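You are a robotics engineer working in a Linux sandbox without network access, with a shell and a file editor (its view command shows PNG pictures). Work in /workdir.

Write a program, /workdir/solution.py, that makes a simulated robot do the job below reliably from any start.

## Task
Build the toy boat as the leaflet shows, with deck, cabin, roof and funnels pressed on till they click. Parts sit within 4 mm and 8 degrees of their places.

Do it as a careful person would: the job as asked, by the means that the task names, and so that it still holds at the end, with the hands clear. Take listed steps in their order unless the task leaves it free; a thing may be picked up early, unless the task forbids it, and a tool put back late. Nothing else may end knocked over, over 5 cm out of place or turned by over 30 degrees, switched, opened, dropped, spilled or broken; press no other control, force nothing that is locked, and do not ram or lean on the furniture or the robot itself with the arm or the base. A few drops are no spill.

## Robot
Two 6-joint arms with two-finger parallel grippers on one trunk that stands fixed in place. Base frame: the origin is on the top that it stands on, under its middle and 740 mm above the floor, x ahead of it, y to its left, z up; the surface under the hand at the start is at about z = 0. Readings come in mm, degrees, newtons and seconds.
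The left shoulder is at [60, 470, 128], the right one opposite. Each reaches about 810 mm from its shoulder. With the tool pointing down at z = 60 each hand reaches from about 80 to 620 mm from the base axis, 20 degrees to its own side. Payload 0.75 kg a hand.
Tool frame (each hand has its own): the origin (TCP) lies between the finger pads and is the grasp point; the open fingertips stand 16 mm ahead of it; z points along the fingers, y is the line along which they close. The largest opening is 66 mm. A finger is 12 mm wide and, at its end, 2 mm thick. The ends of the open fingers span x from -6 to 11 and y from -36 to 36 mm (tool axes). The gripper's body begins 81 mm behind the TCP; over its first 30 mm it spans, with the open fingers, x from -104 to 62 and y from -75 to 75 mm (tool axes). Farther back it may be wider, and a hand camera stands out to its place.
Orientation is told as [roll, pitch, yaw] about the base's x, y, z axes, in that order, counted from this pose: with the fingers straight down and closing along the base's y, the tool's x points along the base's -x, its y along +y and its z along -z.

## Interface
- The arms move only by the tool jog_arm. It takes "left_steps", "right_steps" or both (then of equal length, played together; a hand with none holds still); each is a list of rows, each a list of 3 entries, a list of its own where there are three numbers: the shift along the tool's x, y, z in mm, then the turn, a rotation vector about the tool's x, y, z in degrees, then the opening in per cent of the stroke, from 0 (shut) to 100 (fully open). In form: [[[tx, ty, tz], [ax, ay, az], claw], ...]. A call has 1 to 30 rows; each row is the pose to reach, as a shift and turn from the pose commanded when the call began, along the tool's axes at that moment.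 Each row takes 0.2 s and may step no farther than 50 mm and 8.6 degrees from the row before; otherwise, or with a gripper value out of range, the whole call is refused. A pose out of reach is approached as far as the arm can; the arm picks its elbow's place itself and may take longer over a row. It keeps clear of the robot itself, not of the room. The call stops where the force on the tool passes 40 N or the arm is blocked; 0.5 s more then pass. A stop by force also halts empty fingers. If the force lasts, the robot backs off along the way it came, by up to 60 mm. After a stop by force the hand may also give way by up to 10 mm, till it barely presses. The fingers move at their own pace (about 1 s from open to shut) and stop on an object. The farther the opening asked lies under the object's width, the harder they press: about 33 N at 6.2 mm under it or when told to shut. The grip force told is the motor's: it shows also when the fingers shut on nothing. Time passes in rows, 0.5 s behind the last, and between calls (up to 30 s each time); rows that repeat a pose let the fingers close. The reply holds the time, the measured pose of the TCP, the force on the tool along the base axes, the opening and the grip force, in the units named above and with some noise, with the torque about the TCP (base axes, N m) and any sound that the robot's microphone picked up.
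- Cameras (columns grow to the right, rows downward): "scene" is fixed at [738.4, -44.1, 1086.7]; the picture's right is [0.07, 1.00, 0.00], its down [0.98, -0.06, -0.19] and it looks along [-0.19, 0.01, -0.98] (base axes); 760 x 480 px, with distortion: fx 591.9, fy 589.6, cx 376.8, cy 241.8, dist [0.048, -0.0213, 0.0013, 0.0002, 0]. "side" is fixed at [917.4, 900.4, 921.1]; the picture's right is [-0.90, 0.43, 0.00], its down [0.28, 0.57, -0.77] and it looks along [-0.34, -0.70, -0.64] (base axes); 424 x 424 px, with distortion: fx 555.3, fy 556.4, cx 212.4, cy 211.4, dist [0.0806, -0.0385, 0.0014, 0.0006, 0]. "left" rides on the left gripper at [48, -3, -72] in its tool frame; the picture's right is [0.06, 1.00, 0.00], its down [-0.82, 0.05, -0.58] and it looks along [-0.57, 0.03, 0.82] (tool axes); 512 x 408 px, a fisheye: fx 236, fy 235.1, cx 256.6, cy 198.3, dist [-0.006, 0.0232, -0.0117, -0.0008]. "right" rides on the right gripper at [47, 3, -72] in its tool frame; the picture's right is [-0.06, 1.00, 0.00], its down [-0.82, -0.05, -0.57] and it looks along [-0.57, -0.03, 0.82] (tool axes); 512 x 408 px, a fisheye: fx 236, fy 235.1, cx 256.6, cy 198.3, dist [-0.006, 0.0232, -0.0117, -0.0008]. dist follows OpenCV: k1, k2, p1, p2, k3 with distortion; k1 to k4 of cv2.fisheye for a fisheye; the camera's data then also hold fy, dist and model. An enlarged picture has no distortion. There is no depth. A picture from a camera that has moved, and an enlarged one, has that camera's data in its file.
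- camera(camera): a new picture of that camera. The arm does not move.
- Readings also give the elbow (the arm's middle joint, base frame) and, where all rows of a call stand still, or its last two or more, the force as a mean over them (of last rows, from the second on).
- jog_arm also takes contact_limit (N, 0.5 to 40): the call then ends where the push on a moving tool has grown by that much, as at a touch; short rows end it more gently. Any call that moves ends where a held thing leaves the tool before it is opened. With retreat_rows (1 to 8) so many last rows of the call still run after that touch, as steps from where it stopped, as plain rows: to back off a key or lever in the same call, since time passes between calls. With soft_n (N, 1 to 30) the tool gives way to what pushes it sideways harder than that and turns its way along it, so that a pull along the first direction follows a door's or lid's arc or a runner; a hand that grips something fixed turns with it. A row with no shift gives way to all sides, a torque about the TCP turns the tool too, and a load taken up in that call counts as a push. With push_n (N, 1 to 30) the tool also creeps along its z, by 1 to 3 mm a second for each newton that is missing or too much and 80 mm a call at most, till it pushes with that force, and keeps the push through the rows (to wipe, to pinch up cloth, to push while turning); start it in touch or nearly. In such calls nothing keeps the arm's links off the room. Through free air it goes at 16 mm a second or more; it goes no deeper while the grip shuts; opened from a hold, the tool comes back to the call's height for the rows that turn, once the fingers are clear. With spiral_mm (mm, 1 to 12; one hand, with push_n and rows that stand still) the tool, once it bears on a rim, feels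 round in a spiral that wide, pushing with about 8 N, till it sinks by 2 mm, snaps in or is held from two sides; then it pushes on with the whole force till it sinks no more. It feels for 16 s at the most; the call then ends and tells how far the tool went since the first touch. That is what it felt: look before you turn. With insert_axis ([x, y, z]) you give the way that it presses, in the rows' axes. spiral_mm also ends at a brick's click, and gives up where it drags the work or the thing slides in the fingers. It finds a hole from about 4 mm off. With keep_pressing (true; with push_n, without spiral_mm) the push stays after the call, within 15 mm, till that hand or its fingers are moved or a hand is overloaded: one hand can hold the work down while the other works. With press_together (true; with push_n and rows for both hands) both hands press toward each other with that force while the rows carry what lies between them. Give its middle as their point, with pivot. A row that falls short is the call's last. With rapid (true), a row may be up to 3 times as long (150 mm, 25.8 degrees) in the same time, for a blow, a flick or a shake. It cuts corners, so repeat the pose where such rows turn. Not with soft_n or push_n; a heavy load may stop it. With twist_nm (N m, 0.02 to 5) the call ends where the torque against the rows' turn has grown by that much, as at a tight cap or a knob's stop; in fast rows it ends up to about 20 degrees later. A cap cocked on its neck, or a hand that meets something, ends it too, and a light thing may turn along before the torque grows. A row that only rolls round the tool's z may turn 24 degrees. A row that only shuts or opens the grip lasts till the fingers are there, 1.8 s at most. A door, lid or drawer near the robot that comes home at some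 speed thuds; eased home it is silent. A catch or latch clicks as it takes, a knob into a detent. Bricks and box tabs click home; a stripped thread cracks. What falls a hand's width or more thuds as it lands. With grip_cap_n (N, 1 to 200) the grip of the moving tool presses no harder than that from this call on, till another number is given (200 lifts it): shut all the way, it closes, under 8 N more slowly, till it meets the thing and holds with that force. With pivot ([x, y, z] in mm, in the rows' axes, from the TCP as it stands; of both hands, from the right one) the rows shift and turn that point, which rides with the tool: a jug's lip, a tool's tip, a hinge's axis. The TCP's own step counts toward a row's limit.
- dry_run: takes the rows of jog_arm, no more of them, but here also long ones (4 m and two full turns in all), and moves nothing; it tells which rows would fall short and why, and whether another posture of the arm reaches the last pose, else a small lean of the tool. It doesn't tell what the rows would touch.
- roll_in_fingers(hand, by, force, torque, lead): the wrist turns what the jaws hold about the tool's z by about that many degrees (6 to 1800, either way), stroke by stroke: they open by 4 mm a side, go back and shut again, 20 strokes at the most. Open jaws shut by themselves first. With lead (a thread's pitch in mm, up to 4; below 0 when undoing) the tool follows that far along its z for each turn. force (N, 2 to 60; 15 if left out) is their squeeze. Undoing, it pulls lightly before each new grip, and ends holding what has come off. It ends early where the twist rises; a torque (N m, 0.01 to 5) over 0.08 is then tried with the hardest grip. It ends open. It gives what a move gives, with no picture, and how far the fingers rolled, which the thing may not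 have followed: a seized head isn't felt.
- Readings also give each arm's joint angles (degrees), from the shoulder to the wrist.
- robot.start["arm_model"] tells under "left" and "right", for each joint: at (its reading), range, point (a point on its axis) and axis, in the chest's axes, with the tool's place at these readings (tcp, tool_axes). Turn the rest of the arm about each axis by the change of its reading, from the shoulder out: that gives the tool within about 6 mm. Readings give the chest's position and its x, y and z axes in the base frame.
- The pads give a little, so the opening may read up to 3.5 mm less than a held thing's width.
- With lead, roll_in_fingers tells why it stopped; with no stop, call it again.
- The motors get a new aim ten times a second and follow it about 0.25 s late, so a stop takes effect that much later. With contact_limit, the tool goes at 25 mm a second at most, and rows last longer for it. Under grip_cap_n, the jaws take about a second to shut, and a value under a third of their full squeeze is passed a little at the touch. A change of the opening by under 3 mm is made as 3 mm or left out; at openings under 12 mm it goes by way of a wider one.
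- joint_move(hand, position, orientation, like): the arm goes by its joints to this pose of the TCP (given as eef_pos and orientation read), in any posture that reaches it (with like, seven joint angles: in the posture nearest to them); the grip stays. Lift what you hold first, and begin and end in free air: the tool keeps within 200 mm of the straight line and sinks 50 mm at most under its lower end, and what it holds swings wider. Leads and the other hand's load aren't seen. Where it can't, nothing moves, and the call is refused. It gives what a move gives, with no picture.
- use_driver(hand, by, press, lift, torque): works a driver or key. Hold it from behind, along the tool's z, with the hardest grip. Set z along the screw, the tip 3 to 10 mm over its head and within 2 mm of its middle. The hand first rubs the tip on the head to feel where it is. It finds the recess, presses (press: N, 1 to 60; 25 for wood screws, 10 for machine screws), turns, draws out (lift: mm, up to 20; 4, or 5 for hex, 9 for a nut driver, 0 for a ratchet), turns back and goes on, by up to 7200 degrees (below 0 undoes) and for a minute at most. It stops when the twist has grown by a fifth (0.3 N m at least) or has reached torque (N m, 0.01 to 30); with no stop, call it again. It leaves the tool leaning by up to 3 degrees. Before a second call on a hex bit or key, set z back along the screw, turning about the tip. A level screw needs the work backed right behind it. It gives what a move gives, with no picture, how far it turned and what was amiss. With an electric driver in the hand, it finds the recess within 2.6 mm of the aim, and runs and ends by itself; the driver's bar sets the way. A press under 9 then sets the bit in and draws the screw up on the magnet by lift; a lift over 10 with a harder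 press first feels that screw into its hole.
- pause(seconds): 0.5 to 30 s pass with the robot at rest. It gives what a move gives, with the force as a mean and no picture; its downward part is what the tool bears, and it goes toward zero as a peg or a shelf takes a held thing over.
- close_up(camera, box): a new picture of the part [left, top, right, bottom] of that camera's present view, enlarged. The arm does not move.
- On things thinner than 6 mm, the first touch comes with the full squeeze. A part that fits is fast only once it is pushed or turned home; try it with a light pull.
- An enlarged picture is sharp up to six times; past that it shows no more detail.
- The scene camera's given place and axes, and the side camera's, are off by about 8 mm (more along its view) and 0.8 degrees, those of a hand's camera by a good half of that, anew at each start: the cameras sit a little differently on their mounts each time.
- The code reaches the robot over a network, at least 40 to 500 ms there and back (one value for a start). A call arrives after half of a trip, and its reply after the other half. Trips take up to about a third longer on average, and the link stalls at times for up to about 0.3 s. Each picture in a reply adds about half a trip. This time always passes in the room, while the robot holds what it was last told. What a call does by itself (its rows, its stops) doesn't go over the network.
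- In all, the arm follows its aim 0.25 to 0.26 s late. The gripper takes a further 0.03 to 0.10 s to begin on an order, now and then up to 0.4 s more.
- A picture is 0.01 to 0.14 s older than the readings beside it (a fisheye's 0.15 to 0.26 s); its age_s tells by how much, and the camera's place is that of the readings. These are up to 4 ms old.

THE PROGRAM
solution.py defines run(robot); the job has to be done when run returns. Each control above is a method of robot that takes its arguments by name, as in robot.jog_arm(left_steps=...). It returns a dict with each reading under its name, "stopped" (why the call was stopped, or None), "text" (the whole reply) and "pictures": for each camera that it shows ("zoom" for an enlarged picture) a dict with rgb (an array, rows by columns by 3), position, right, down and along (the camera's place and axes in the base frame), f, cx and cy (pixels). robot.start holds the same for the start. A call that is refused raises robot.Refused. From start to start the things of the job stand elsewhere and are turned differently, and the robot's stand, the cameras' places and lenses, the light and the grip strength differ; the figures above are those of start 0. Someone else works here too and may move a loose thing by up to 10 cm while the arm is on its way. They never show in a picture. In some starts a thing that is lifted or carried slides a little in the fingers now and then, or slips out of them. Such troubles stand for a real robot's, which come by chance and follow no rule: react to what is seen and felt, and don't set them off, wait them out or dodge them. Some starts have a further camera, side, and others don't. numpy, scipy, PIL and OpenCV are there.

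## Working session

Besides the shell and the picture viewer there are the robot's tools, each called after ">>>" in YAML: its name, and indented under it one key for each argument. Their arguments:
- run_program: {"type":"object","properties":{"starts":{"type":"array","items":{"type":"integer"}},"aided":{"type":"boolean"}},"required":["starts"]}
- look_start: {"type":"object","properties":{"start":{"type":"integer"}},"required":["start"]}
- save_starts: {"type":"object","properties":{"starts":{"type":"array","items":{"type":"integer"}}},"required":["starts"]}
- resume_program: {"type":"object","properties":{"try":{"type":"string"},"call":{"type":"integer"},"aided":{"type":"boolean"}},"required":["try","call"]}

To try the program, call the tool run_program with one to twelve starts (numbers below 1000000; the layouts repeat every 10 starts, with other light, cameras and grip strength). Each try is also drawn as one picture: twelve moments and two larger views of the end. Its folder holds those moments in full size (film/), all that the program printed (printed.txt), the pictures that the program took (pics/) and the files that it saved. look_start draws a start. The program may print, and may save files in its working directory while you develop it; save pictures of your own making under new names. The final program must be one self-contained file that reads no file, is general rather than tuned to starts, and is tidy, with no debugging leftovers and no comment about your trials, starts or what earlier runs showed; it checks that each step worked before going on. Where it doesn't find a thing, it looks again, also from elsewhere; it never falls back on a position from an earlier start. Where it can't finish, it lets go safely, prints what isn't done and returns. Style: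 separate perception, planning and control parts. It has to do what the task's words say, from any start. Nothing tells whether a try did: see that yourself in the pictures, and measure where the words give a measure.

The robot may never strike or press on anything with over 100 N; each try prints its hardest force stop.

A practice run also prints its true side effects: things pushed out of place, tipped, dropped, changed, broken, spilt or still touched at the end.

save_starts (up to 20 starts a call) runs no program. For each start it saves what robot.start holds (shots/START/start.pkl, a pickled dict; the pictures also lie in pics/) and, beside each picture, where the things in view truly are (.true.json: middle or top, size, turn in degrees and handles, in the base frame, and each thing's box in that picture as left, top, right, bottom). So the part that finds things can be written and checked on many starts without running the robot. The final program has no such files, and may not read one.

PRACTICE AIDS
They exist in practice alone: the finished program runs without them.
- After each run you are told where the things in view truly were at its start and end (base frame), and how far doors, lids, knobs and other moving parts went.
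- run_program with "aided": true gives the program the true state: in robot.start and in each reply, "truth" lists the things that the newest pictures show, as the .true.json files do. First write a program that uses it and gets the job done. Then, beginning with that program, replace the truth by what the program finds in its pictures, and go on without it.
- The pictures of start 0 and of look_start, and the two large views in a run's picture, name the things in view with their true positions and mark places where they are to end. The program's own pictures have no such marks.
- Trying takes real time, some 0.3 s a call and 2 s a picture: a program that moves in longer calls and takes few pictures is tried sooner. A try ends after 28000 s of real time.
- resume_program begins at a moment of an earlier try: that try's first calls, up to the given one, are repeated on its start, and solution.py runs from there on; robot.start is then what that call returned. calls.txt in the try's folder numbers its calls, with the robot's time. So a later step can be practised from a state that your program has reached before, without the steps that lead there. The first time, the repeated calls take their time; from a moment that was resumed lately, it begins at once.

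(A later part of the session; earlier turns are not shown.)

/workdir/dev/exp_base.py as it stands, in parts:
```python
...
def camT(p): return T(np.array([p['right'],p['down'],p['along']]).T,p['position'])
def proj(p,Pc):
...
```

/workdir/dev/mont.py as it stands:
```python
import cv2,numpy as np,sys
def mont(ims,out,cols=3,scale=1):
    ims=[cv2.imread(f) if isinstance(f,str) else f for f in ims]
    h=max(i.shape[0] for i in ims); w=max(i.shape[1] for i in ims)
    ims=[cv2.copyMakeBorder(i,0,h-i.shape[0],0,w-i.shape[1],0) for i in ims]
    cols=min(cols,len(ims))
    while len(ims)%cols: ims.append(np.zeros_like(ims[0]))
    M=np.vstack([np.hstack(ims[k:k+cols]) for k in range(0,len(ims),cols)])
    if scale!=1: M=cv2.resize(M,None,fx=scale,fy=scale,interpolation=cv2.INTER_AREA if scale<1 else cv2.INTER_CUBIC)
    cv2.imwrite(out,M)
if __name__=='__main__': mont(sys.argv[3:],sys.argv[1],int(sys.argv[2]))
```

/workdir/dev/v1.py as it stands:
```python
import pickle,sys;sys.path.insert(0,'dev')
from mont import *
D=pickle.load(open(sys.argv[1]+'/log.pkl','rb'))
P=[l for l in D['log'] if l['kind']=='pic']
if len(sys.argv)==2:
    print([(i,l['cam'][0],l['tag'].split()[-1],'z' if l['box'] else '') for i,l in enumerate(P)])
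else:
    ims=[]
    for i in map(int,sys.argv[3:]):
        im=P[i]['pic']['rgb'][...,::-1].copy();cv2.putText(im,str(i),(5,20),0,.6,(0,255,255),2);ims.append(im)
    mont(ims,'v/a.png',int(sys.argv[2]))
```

View /workdir/v/a.png

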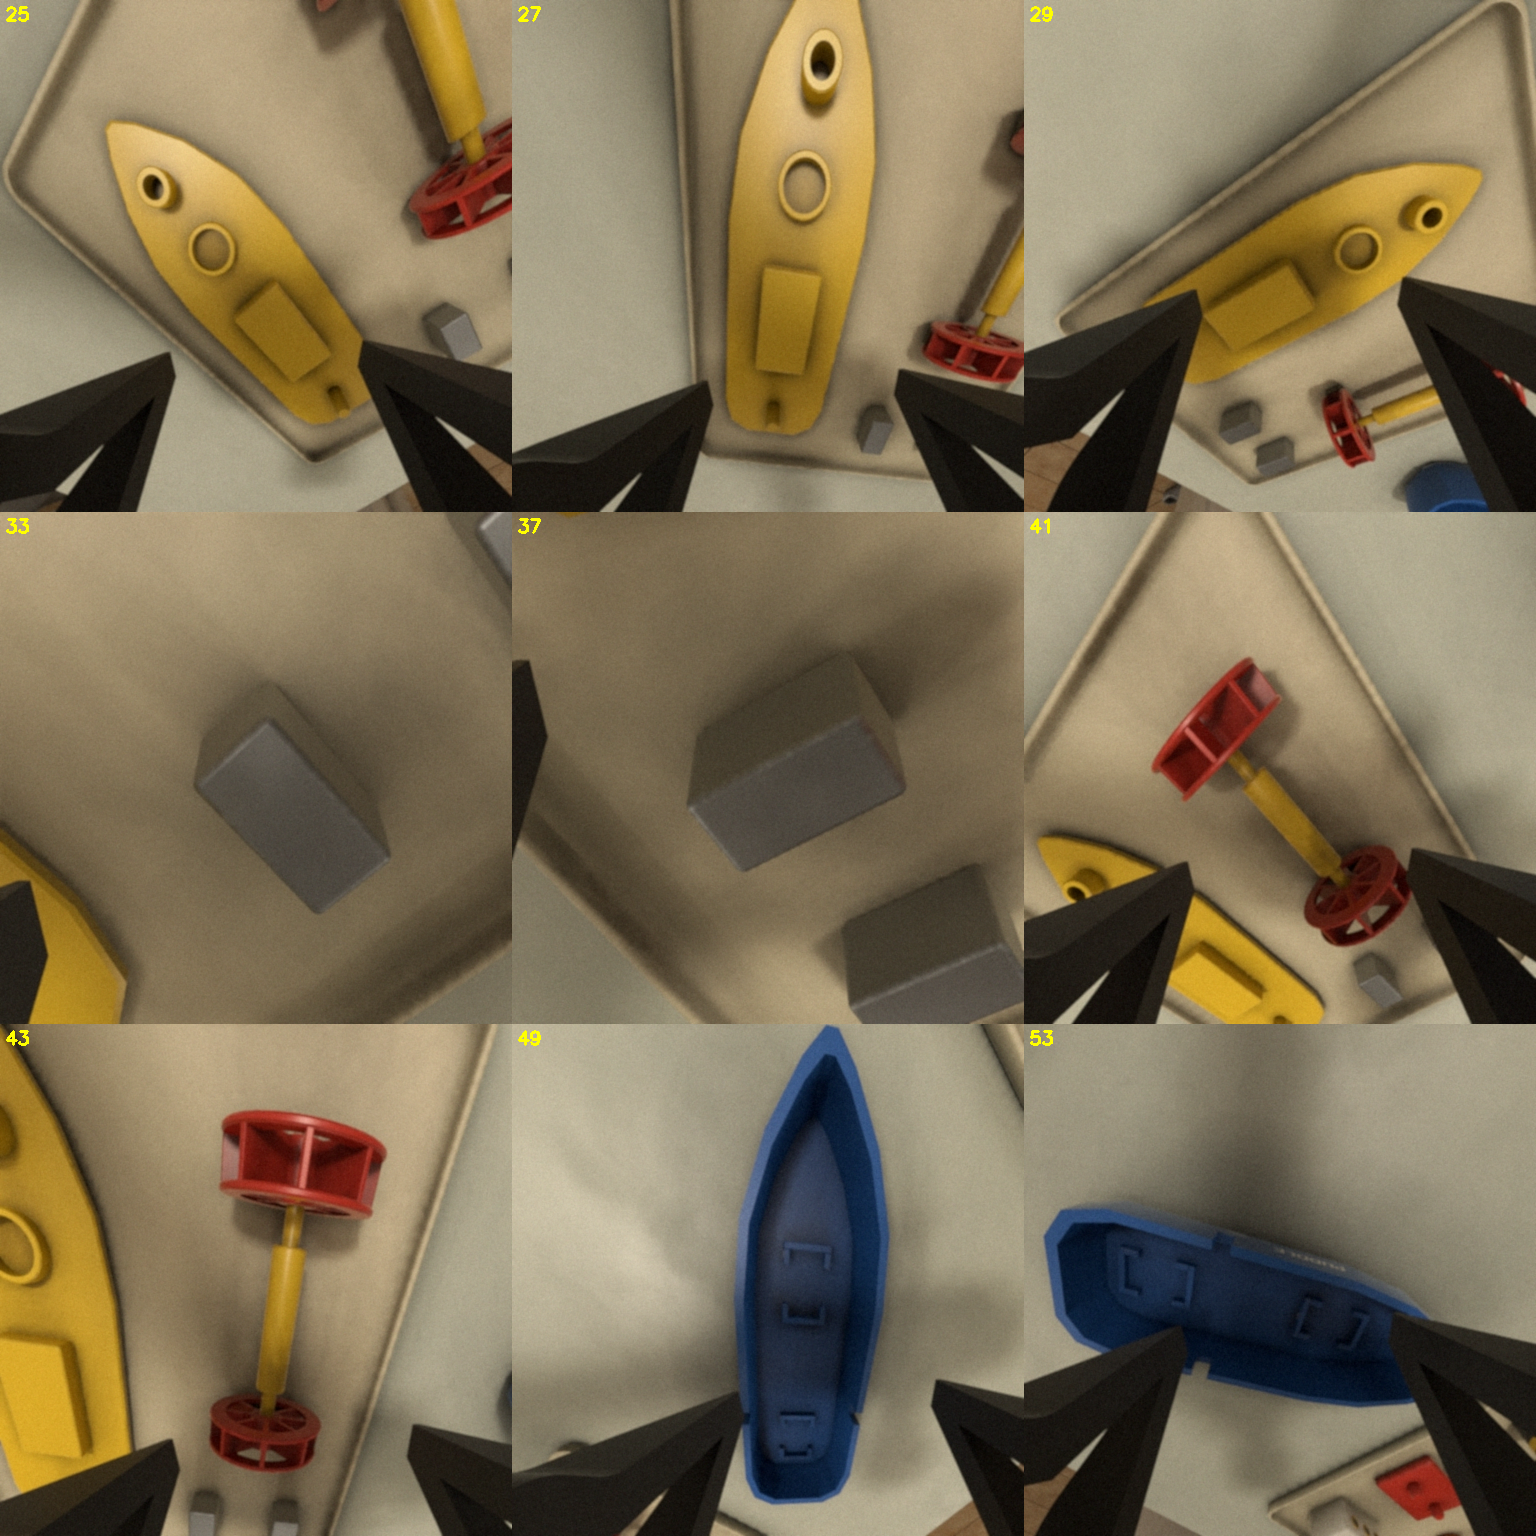

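```bash
cd /workdir; python3 dev/v1.py runs/005_start7 3 67 75 81 83 91 101 109 111 117
```

```text
(no output)
```

View /workdir/v/a.png

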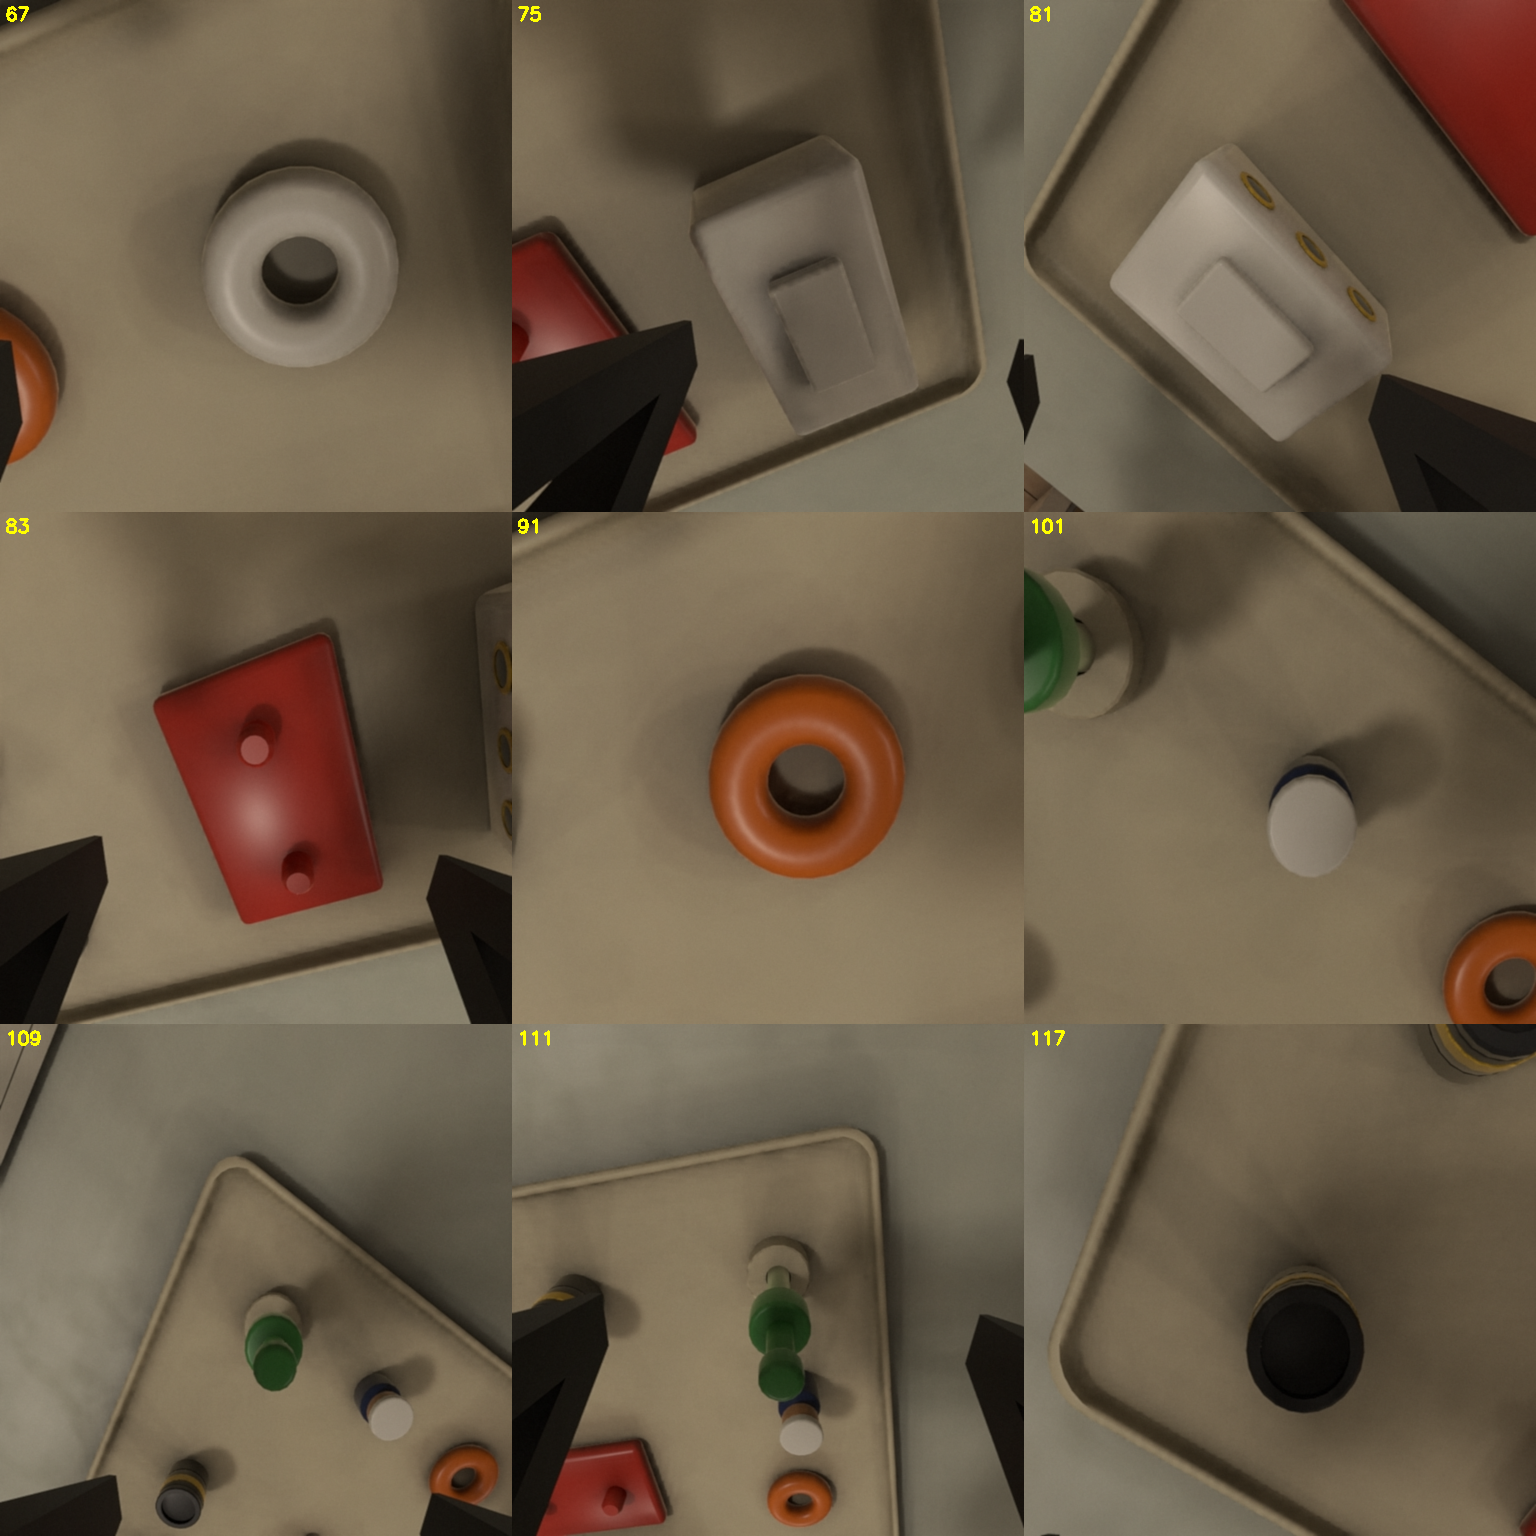

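```bash
cd /workdir; python3 dev/v1.py runs/005_start7 3 13 15 16 17 20 21 22 23 19; python3 -c "
import cv2
a=cv2.imread('v/a.png');cv2.imwrite('v/a.png',cv2.resize(a,None,fx=1.25,fy=1.25,interpolation=cv2.INTER_CUBIC))"
```

```text
(no output)
```

View /workdir/v/a.png

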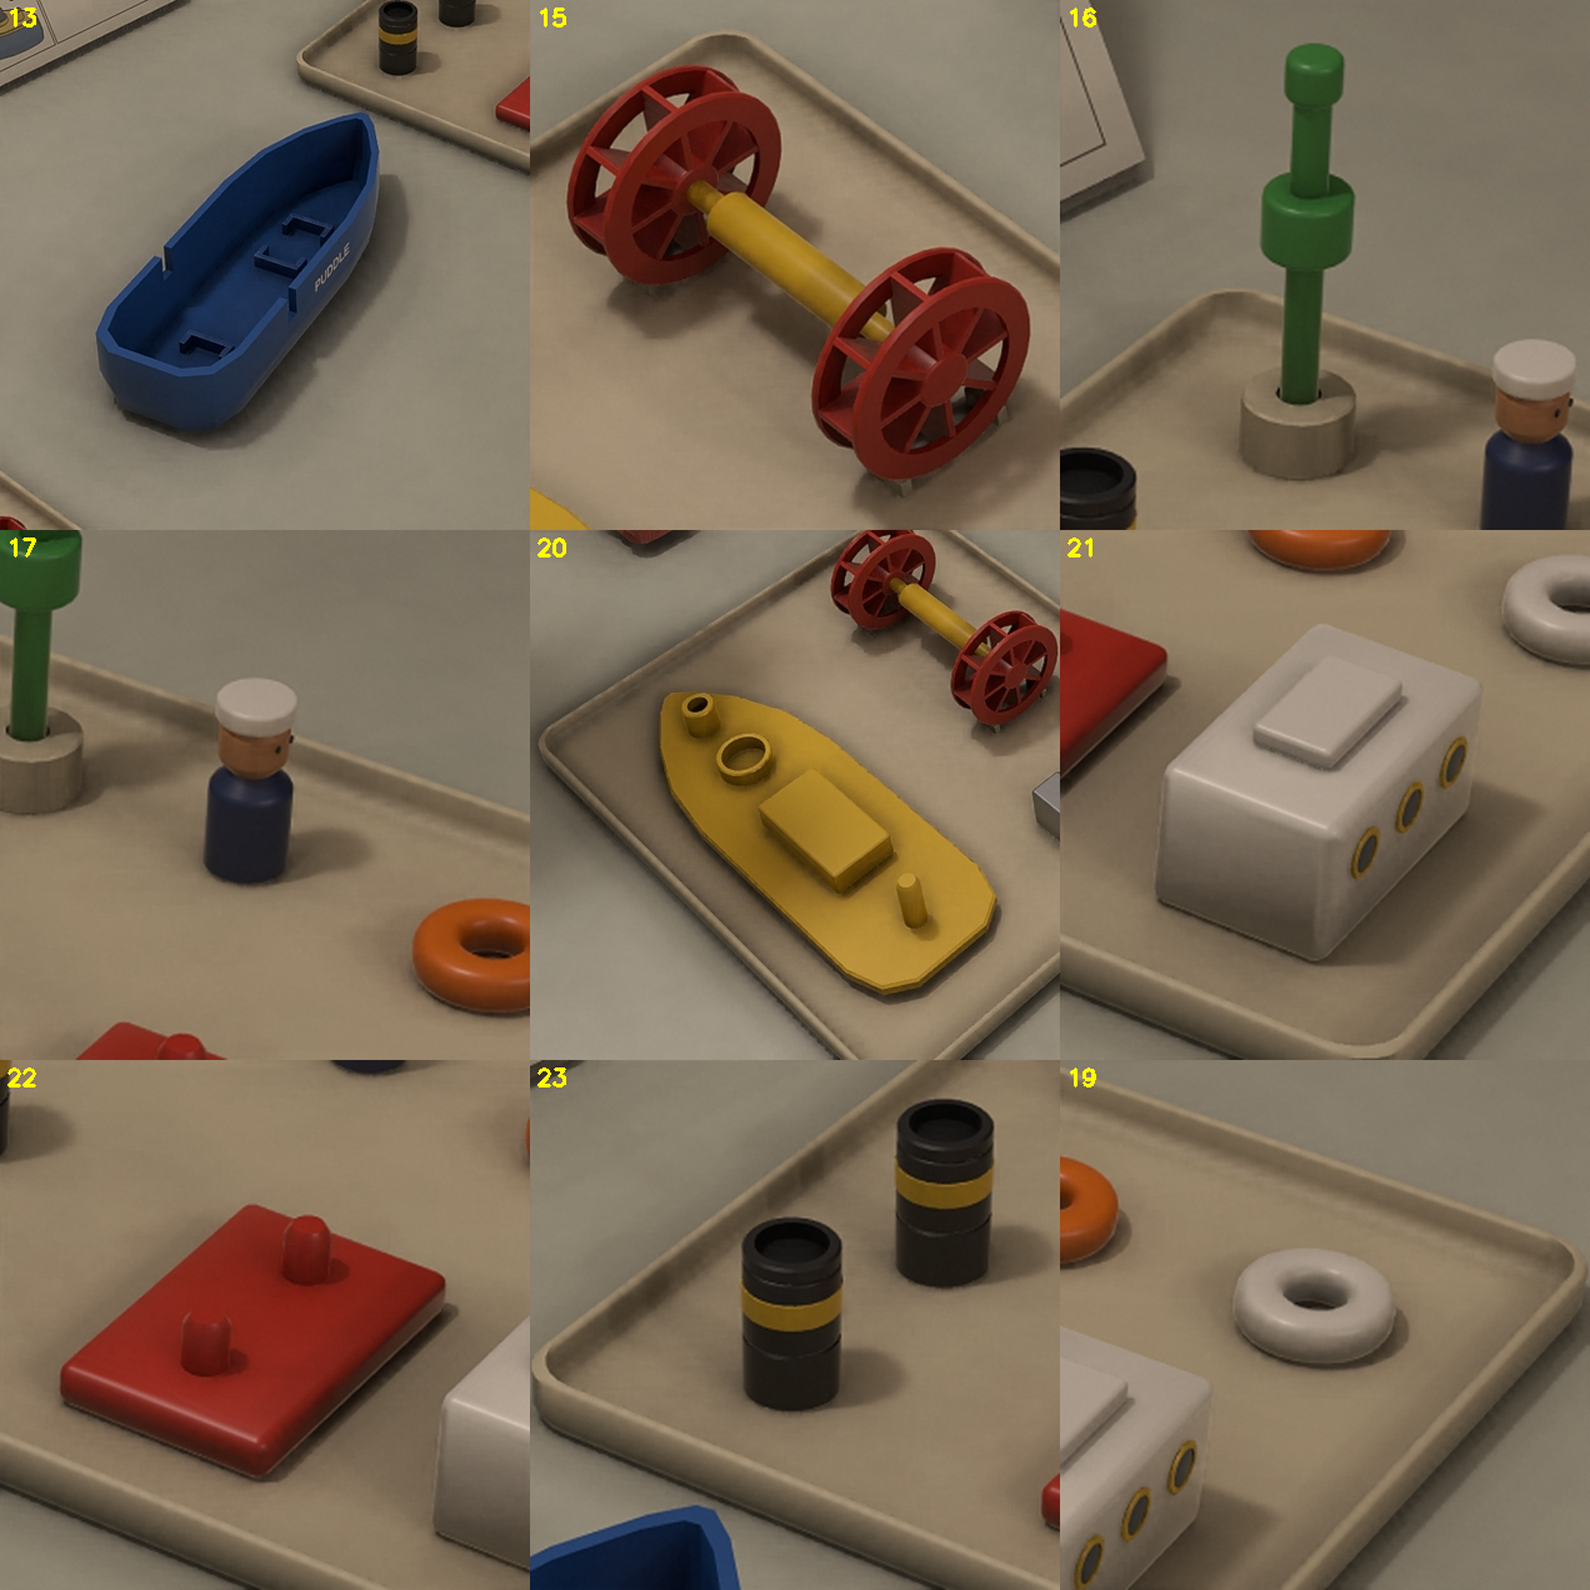

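```bash
cd /workdir; cat > dev/rect.py <<'EOF'
import pickle,sys,json;sys.path.insert(0,'dev')
from exp_base import *
from mont import *
def load(path):
    p=json.load(open(path+'.json'));p['rgb']=cv2.imread(path+'.png')[...,::-1];return p
def ortho(p,origin,ex,ey,xr,yr,s=6,grid=10):
    xs=np.arange(xr[0],xr[1],1/s);ys=np.arange(yr[1],yr[0],-1/s);X,Y=np.meshgrid(xs,ys)
    W=np.asarray(origin)+X.reshape(-1,1)*np.asarray(ex)+Y.reshape(-1,1)*np.asarray(ey)
    Ti=np.linalg.inv(camT(p));uv=proj(p,W@Ti[:3,:3].T+Ti[:3,3]).reshape(*X.shape,2).astype(np.float32)
    im=cv2.remap(np.ascontiguousarray(p['rgb'][...,::-1]),uv[...,0],uv[...,1],cv2.INTER_CUBIC)
    im=(255*(im/255.)**0.7).astype(np.uint8);o=im.copy()
    for x in range(int(np.ceil(xr[0]/grid))*grid,xr[1],grid):
        u=int((x-xr[0])*s);cv2.line(o,(u,0),(u,o.shape[0]),(255,255,255));cv2.putText(im,str(x),(u+2,12),0,.4,(0,0,0));cv2.putText(o,str(x),(u+2,12),0,.4,(0,0,0))
    for y in range(int(np.ceil(yr[0]/grid))*grid,yr[1],grid):
        v=int((yr[1]-y)*s);cv2.line(o,(0,v),(o.shape[1],v),(255,255,255));cv2.putText(im,str(y),(2,v-2),0,.4,(0,0,0));cv2.putText(o,str(y),(2,v-2),0,.4,(0,0,0))
    return cv2.addWeighted(im,.75,o,.25,0)
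if __name__=='__main__':
    p=load('runs/002_start5/pics/010_zoom');a=np.radians(111);ex=np.array([np.cos(a),np.sin(a),0]);ey=np.array([-ex[1],ex[0],0])
    def back(p,px,z):
        C=camT(p);d=C[:3,:3]@[(px[0]-p['cx'])/p['f'],(px[1]-p['cy'])/p['f'],1];return C[:3,3]+d*(z-C[2,3])/d[2]
    s=(back(p,(58,222),40)+back(p,(83,124),40))/2;b=back(p,(706,262),40);c=(s+b)/2;print(c,np.linalg.norm(b-s));ex=(b-s)/np.linalg.norm(b-s);ey=np.array([-ex[1],ex[0],0])
    i1=ortho(p,c,ex,ey,(-115,115),(-45,45));i2=ortho(p,c-[0,0,32],ex,ey,(-115,115),(-25,25))
    p=load('runs/002_start5/pics/011_zoom')
    s=(back(p,(186,378),12)+back(p,(250,420),12))/2;b=back(p,(528,70),12);c=(s+b)/2;print(c,np.linalg.norm(b-s));ex=(b-s)/np.linalg.norm(b-s);ey=np.array([-ex[1],ex[0],0])
    i3=ortho(p,c,ex,ey,(-115,115),(-45,45))
    cv2.imwrite('v/a.png',np.vstack([i1,i2,i3]))
EOF
python3 dev/rect.py
```

```text
[ 461.40897526 -102.84460886   40.        ] 211.98829580366362
[ 514.75210165 -410.32160205   12.        ] 211.52983509985427
```

View /workdir/v/a.png

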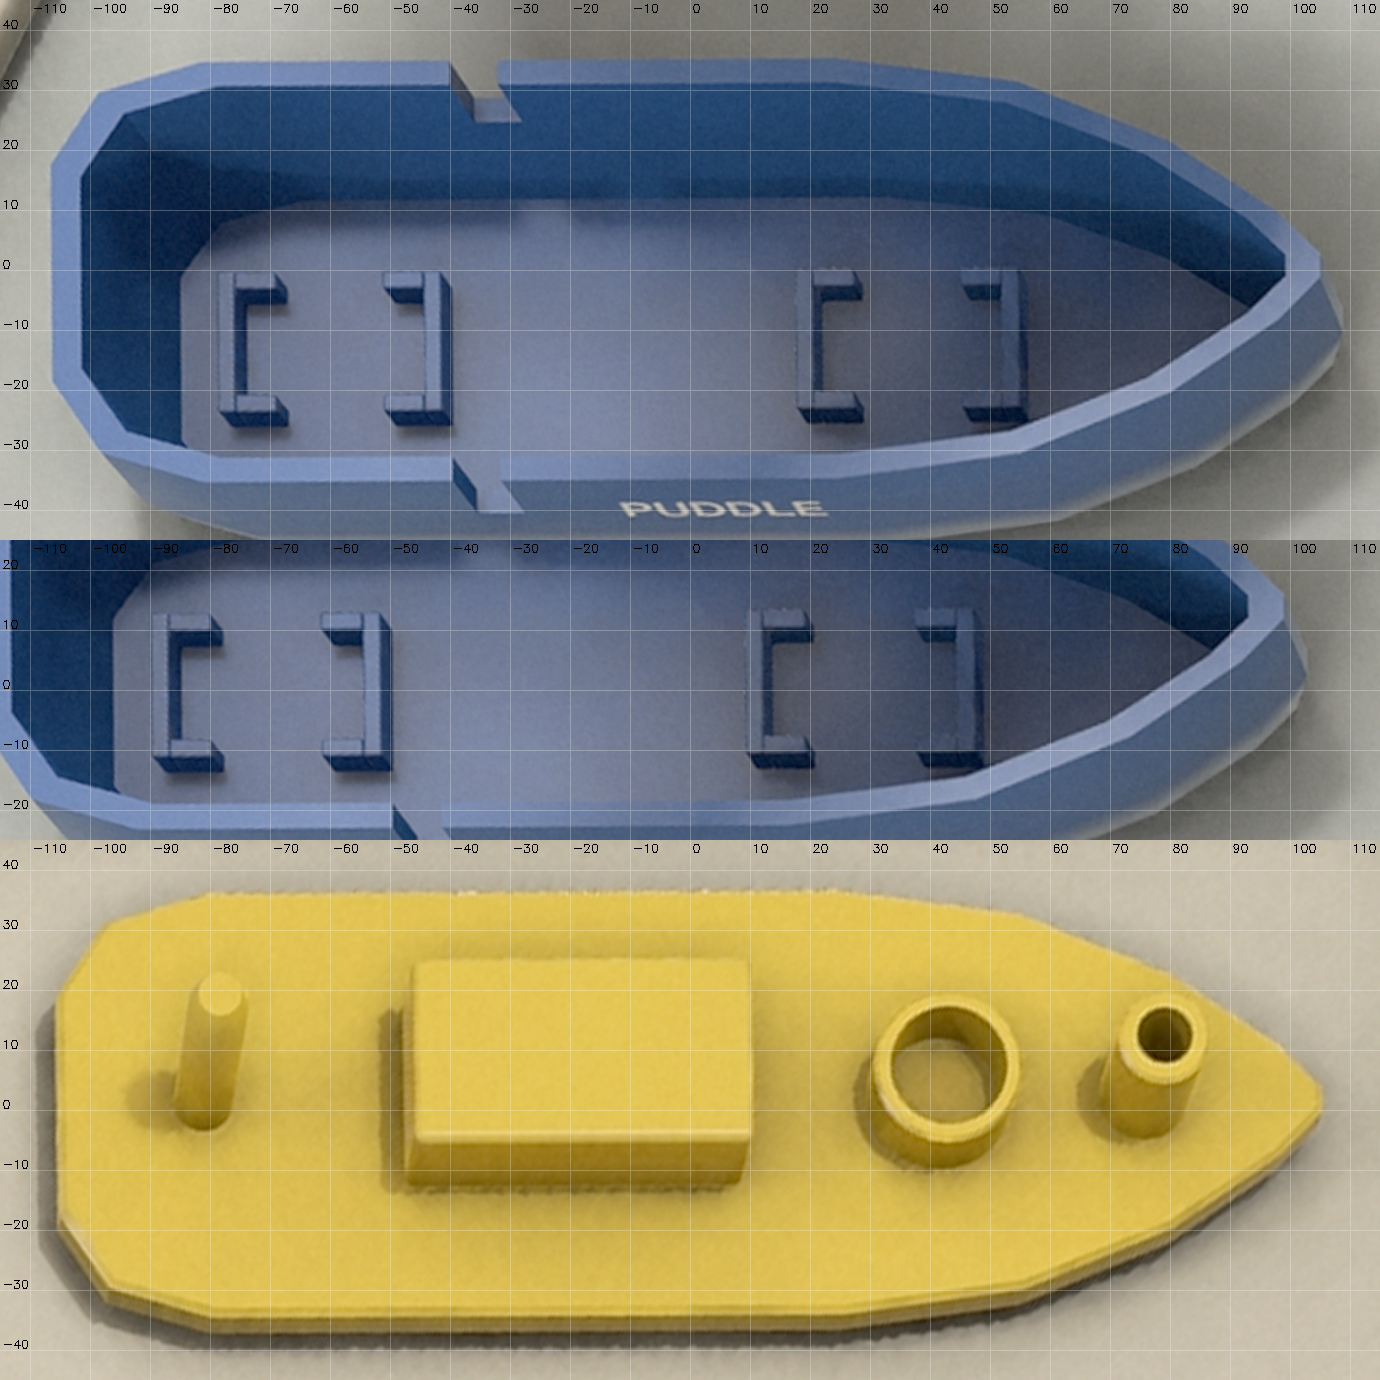

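```bash
cd /workdir; cat > dev/col1.py <<'EOF'
import pickle,sys,json;sys.path.insert(0,'dev')
from exp_base import *
from mont import *
np.set_printoptions(suppress=True,linewidth=220,precision=2)
tiles=[]
for i in range(20):
    s=pickle.load(open(f'shots/{i}/start.pkl','rb'))
    for cam in ('scene','left','right'):
        p=s['pictures'][cam];im=p['rgb'].astype(float);Ti=np.linalg.inv(camT(p))
        def at(P,r=2):
            u=proj(p,(Ti@np.r_[P,1])[:3])[0].round().astype(int)
            if min(u)<r or u[0]>=im.shape[1]-r or u[1]>=im.shape[0]-r: return np.full(3,np.nan)
            return np.median(im[u[1]-r:u[1]+r+1,u[0]-r:u[0]+r+1].reshape(-1,3),0)
        t=at([350,-60,0] if cam!='scene' else [640,-80,0],4);ch=lambda c:np.log([c[0]/c[1],c[2]/c[1]])
        g=cv2.GaussianBlur(im,(0,0),1.5);n=im-g
        if cam=='scene': print(i,end=' ')
        print(cam[0],t,ch(t),'noise',(1.48*np.median(abs(n[100:300,150:350]),(0,1))),end=' | ')
    print()
    p=s['pictures']['right'];tiles.append(p['rgb'][40:290,110:410,::-1])
mont(tiles,'v/a.png',5)
EOF
python3 dev/col1.py
```

```text
0 s [181. 182. 165.] [-0.01 -0.1 ] noise [2.66 2.61 2.57] | l [116. 108.  92.] [ 0.07 -0.16] noise [1.83 1.81 1.78] | r [189. 182. 162.] [ 0.04 -0.12] noise [1.14 1.14 1.12] | 
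1 s [199. 193. 165.] [ 0.03 -0.16] noise [3.64 3.47 3.39] | l [nan nan nan] [nan nan] noise [2.01 1.92 1.78] | r [131. 120.  98.] [ 0.09 -0.2 ] noise [1.35 1.33 1.31] | 
2 s [198. 188. 161.] [ 0.05 -0.16] noise [4.5  4.3  4.14] | l [133. 134. 117.] [-0.01 -0.14] noise [1.19 1.21 1.18] | r [160. 155. 132.] [ 0.03 -0.16] noise [1.66 1.66 1.64] | 
3 s [193. 189. 170.] [ 0.02 -0.11] noise [2.47 2.43 2.37] | l [nan nan nan] [nan nan] noise [3.03 2.95 2.84] | r [160. 158. 143.] [ 0.01 -0.1 ] noise [2.09 2.09 2.13] | 
4 s [180. 181. 166.] [-0.01 -0.09] noise [2.08 2.02 1.98] | l [119. 117. 103.] [ 0.02 -0.13] noise [1.33 1.34 1.29] | r [157. 148. 123.] [ 0.06 -0.19] noise [2.55 2.56 2.51] | 
5 s [181. 181. 168.] [ 0.   -0.07] noise [2.68 2.62 2.61] | l [nan nan nan] [nan nan] noise [3.31 3.22 3.13] | r [134. 127. 115.] [ 0.05 -0.1 ] noise [1.46 1.44 1.45] | 
6 s [202. 200. 178.] [ 0.01 -0.12] noise [3.82 3.68 3.56] | l [107. 102.  88.] [ 0.05 -0.15] noise [2.6  2.61 2.59] | r [166. 159. 137.] [ 0.04 -0.15] noise [2.93 2.92 2.88] | 
7 s [187. 177. 153.] [ 0.05 -0.15] noise [2.74 2.62 2.56] | l [140. 131. 110.] [ 0.07 -0.17] noise [1.55 1.54 1.49] | r [144. 133. 111.] [ 0.08 -0.18] noise [1.08 1.06 1.05] | 
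8 s [194. 183. 159.] [ 0.06 -0.14] noise [1.98 1.87 1.78] | l [178. 173. 153.] [ 0.03 -0.12] noise [3.17 3.16 3.06] | r [71. 70. 60.] [ 0.01 -0.15] noise [1.58 1.57 1.57] | 
9 s [192. 190. 177.] [ 0.01 -0.07] noise [2.93 2.84 2.81] | l [145. 145. 131.] [ 0.  -0.1] noise [1.48 1.51 1.48] | r [157. 155. 143.] [ 0.01 -0.08] noise [1.3  1.31 1.3 ] | 
10 s [197. 185. 160.] [ 0.06 -0.15] noise [2.46 2.28 2.23] | l [170. 163. 139.] [ 0.04 -0.16] noise [2.18 2.16 2.11] | r [192. 188. 168.] [ 0.02 -0.11] noise [2.79 2.78 2.76] | 
11 s [176. 172. 155.] [ 0.02 -0.1 ] noise [1.67 1.61 1.58] | l [136. 134. 120.] [ 0.01 -0.11] noise [1.88 1.89 1.85] | r [175. 168. 148.] [ 0.04 -0.13] noise [2.37 2.35 2.36] | 
12 s [175. 167. 150.] [ 0.05 -0.11] noise [2.34 2.34 2.28] | l [nan nan nan] [nan nan] noise [2.42 2.33 2.24] | r [156. 146. 128.] [ 0.07 -0.13] noise [1.42 1.4  1.38] | 
13 s [170. 171. 159.] [-0.01 -0.07] noise [3.96 3.86 3.78] | l [138. 134. 115.] [ 0.03 -0.15] noise [2.24 2.26 2.23] | r [148. 138. 117.] [ 0.07 -0.17] noise [1.48 1.44 1.41] | 
14 s [187. 178. 157.] [ 0.05 -0.13] noise [4.57 4.34 4.09] | l [161. 151. 130.] [ 0.06 -0.15] noise [2.14 2.13 2.08] | r [145. 130. 106.] [ 0.11 -0.2 ] noise [2.36 2.34 2.31] | 
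15 s [165. 163. 142.] [ 0.01 -0.14] noise [3.11 3.09 3.05] | l [125. 120. 104.] [ 0.04 -0.14] noise [1.69 1.69 1.63] | r [142. 140. 126.] [ 0.01 -0.11] noise [2.44 2.45 2.48] | 
16 s [195. 205. 194.] [-0.05 -0.06] noise [3.07 3.05 3.06] | l [108. 106.  96.] [ 0.02 -0.1 ] noise [1.67 1.68 1.67] | r [128. 127. 116.] [ 0.01 -0.09] noise [2.66 2.64 2.66] | 
17 s [202. 194. 167.] [ 0.04 -0.15] noise [2.84 2.66 2.6 ] | l [139. 138. 119.] [ 0.01 -0.15] noise [1.55 1.55 1.5 ] | r [135. 126. 104.] [ 0.07 -0.19] noise [2.02 2.   1.98] | 
18 s [189. 181. 159.] [ 0.04 -0.13] noise [2.92 2.78 2.7 ] | l [140. 127. 107.] [ 0.1  -0.17] noise [1.58 1.54 1.49] | r [129. 119. 101.] [ 0.08 -0.16] noise [2.24 2.21 2.2 ] | 
19 s [218. 219. 203.] [-0.   -0.08] noise [2.04 2.01 2.02] | l [181. 183. 163.] [-0.01 -0.12] noise [2.54 2.59 2.56] | r [212. 213. 185.] [-0.   -0.14] noise [1.4  1.37 1.46] | 
```

View /workdir/v/a.png

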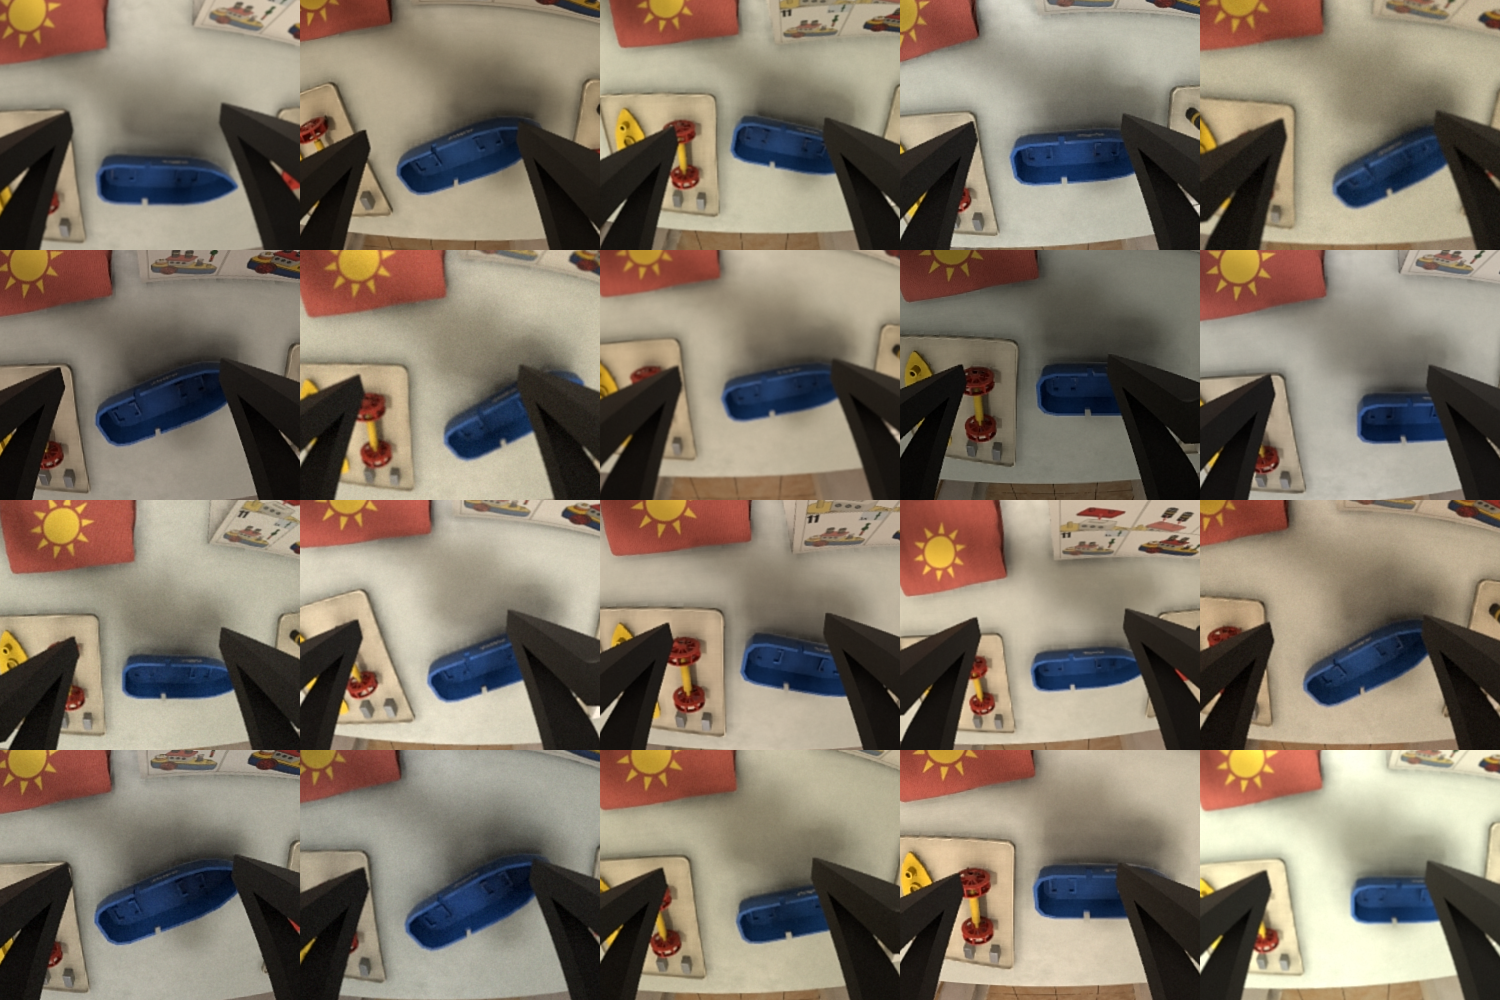

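```bash
cd /workdir; python3 - <<'EOF'
import pickle,sys;sys.path.insert(0,'dev')
from mont import *
D=pickle.load(open('runs/005_start7/log.pkl','rb'))
P=[l for l in D['log'] if l['kind']=='pic']
g=lambda i,s:cv2.resize((255*(P[i]['pic']['rgb'][...,::-1]/255.)**0.5).astype(np.uint8),None,fx=s,fy=s,interpolation=cv2.INTER_CUBIC)
mont([g(57,1.5),g(61,1.5),g(56,1.5),g(60,1.5)],'v/a.png',2)
for i in (56,57,60,61):print({k:v for k,v in P[i]['pic'].items() if k!='rgb'})
print([(l['r']['right_grip_width'],l['r']['right_eef_pos'],l['r']['right_orientation']) for l in D['log'] if l['kind']=='jog' and l['side']=='right'][-8:])
EOF
```

```text
{'position': array([371. , -82.3, 243.9]), 'right': array([-0.4518,  0.8921, -0.0014]), 'down': array([0.6508, 0.3306, 0.6835]), 'along': array([ 0.6103,  0.3078, -0.7299]), 'f': 236.0, 'cx': 256.6, 'cy': 198.3, 'fy': 235.1, 'dist': array([-0.006 ,  0.0232, -0.0117, -0.0008]), 'model': 'fisheye', 'age_s': 0.24}
{'position': array([371. , -82.3, 244.1]), 'right': array([-0.4518,  0.8921, -0.0013]), 'down': array([0.6506, 0.3305, 0.6837]), 'along': array([ 0.6104,  0.308 , -0.7297]), 'f': 494.4, 'cx': 257.6, 'cy': 251.3, 'age_s': 0.235}
{'position': array([370.1, -82.5, 247.6]), 'right': array([-4.475e-01,  8.943e-01, -1.000e-04]), 'down': array([0.6475, 0.3241, 0.6897]), 'along': array([ 0.6168,  0.3085, -0.7241]), 'f': 236.0, 'cx': 256.6, 'cy': 198.3, 'fy': 235.1, 'dist': array([-0.006 ,  0.0232, -0.0117, -0.0008]), 'model': 'fisheye', 'age_s': 0.226}
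{'position': array([370.1, -82.5, 247.7]), 'right': array([-0.4475,  0.8943, -0.    ]), 'down': array([0.6473, 0.324 , 0.6899]), 'along': array([ 0.6169,  0.3087, -0.7239]), 'f': 494.4, 'cx': 257.6, 'cy': 251.3, 'age_s': 0.241}
[(66.0, [422.3, -58.5, 179.5], [-0.6, -7.9, 30.3]), (66.0, [422.2, -58.4, 180.4], [-0.6, -7.9, 30.3]), (50.0, [421.9, -58.7, 183.6], [-0.7, -8.4, 30.3]), (32.8, [421.6, -58.5, 184.4], [-0.6, -8.4, 30.0]), (16.8, [421.0, -58.4, 184.6], [-0.4, -8.4, 30.0]), (0.0, [421.5, -58.7, 185.3], [-0.5, -8.5, 30.0]), (66.0, [421.4, -58.7, 185.6], [-0.6, -8.6, 30.0]), (66.0, [332.2, -418.7, 216.3], [0.8, 0.2, 0.1])]
```

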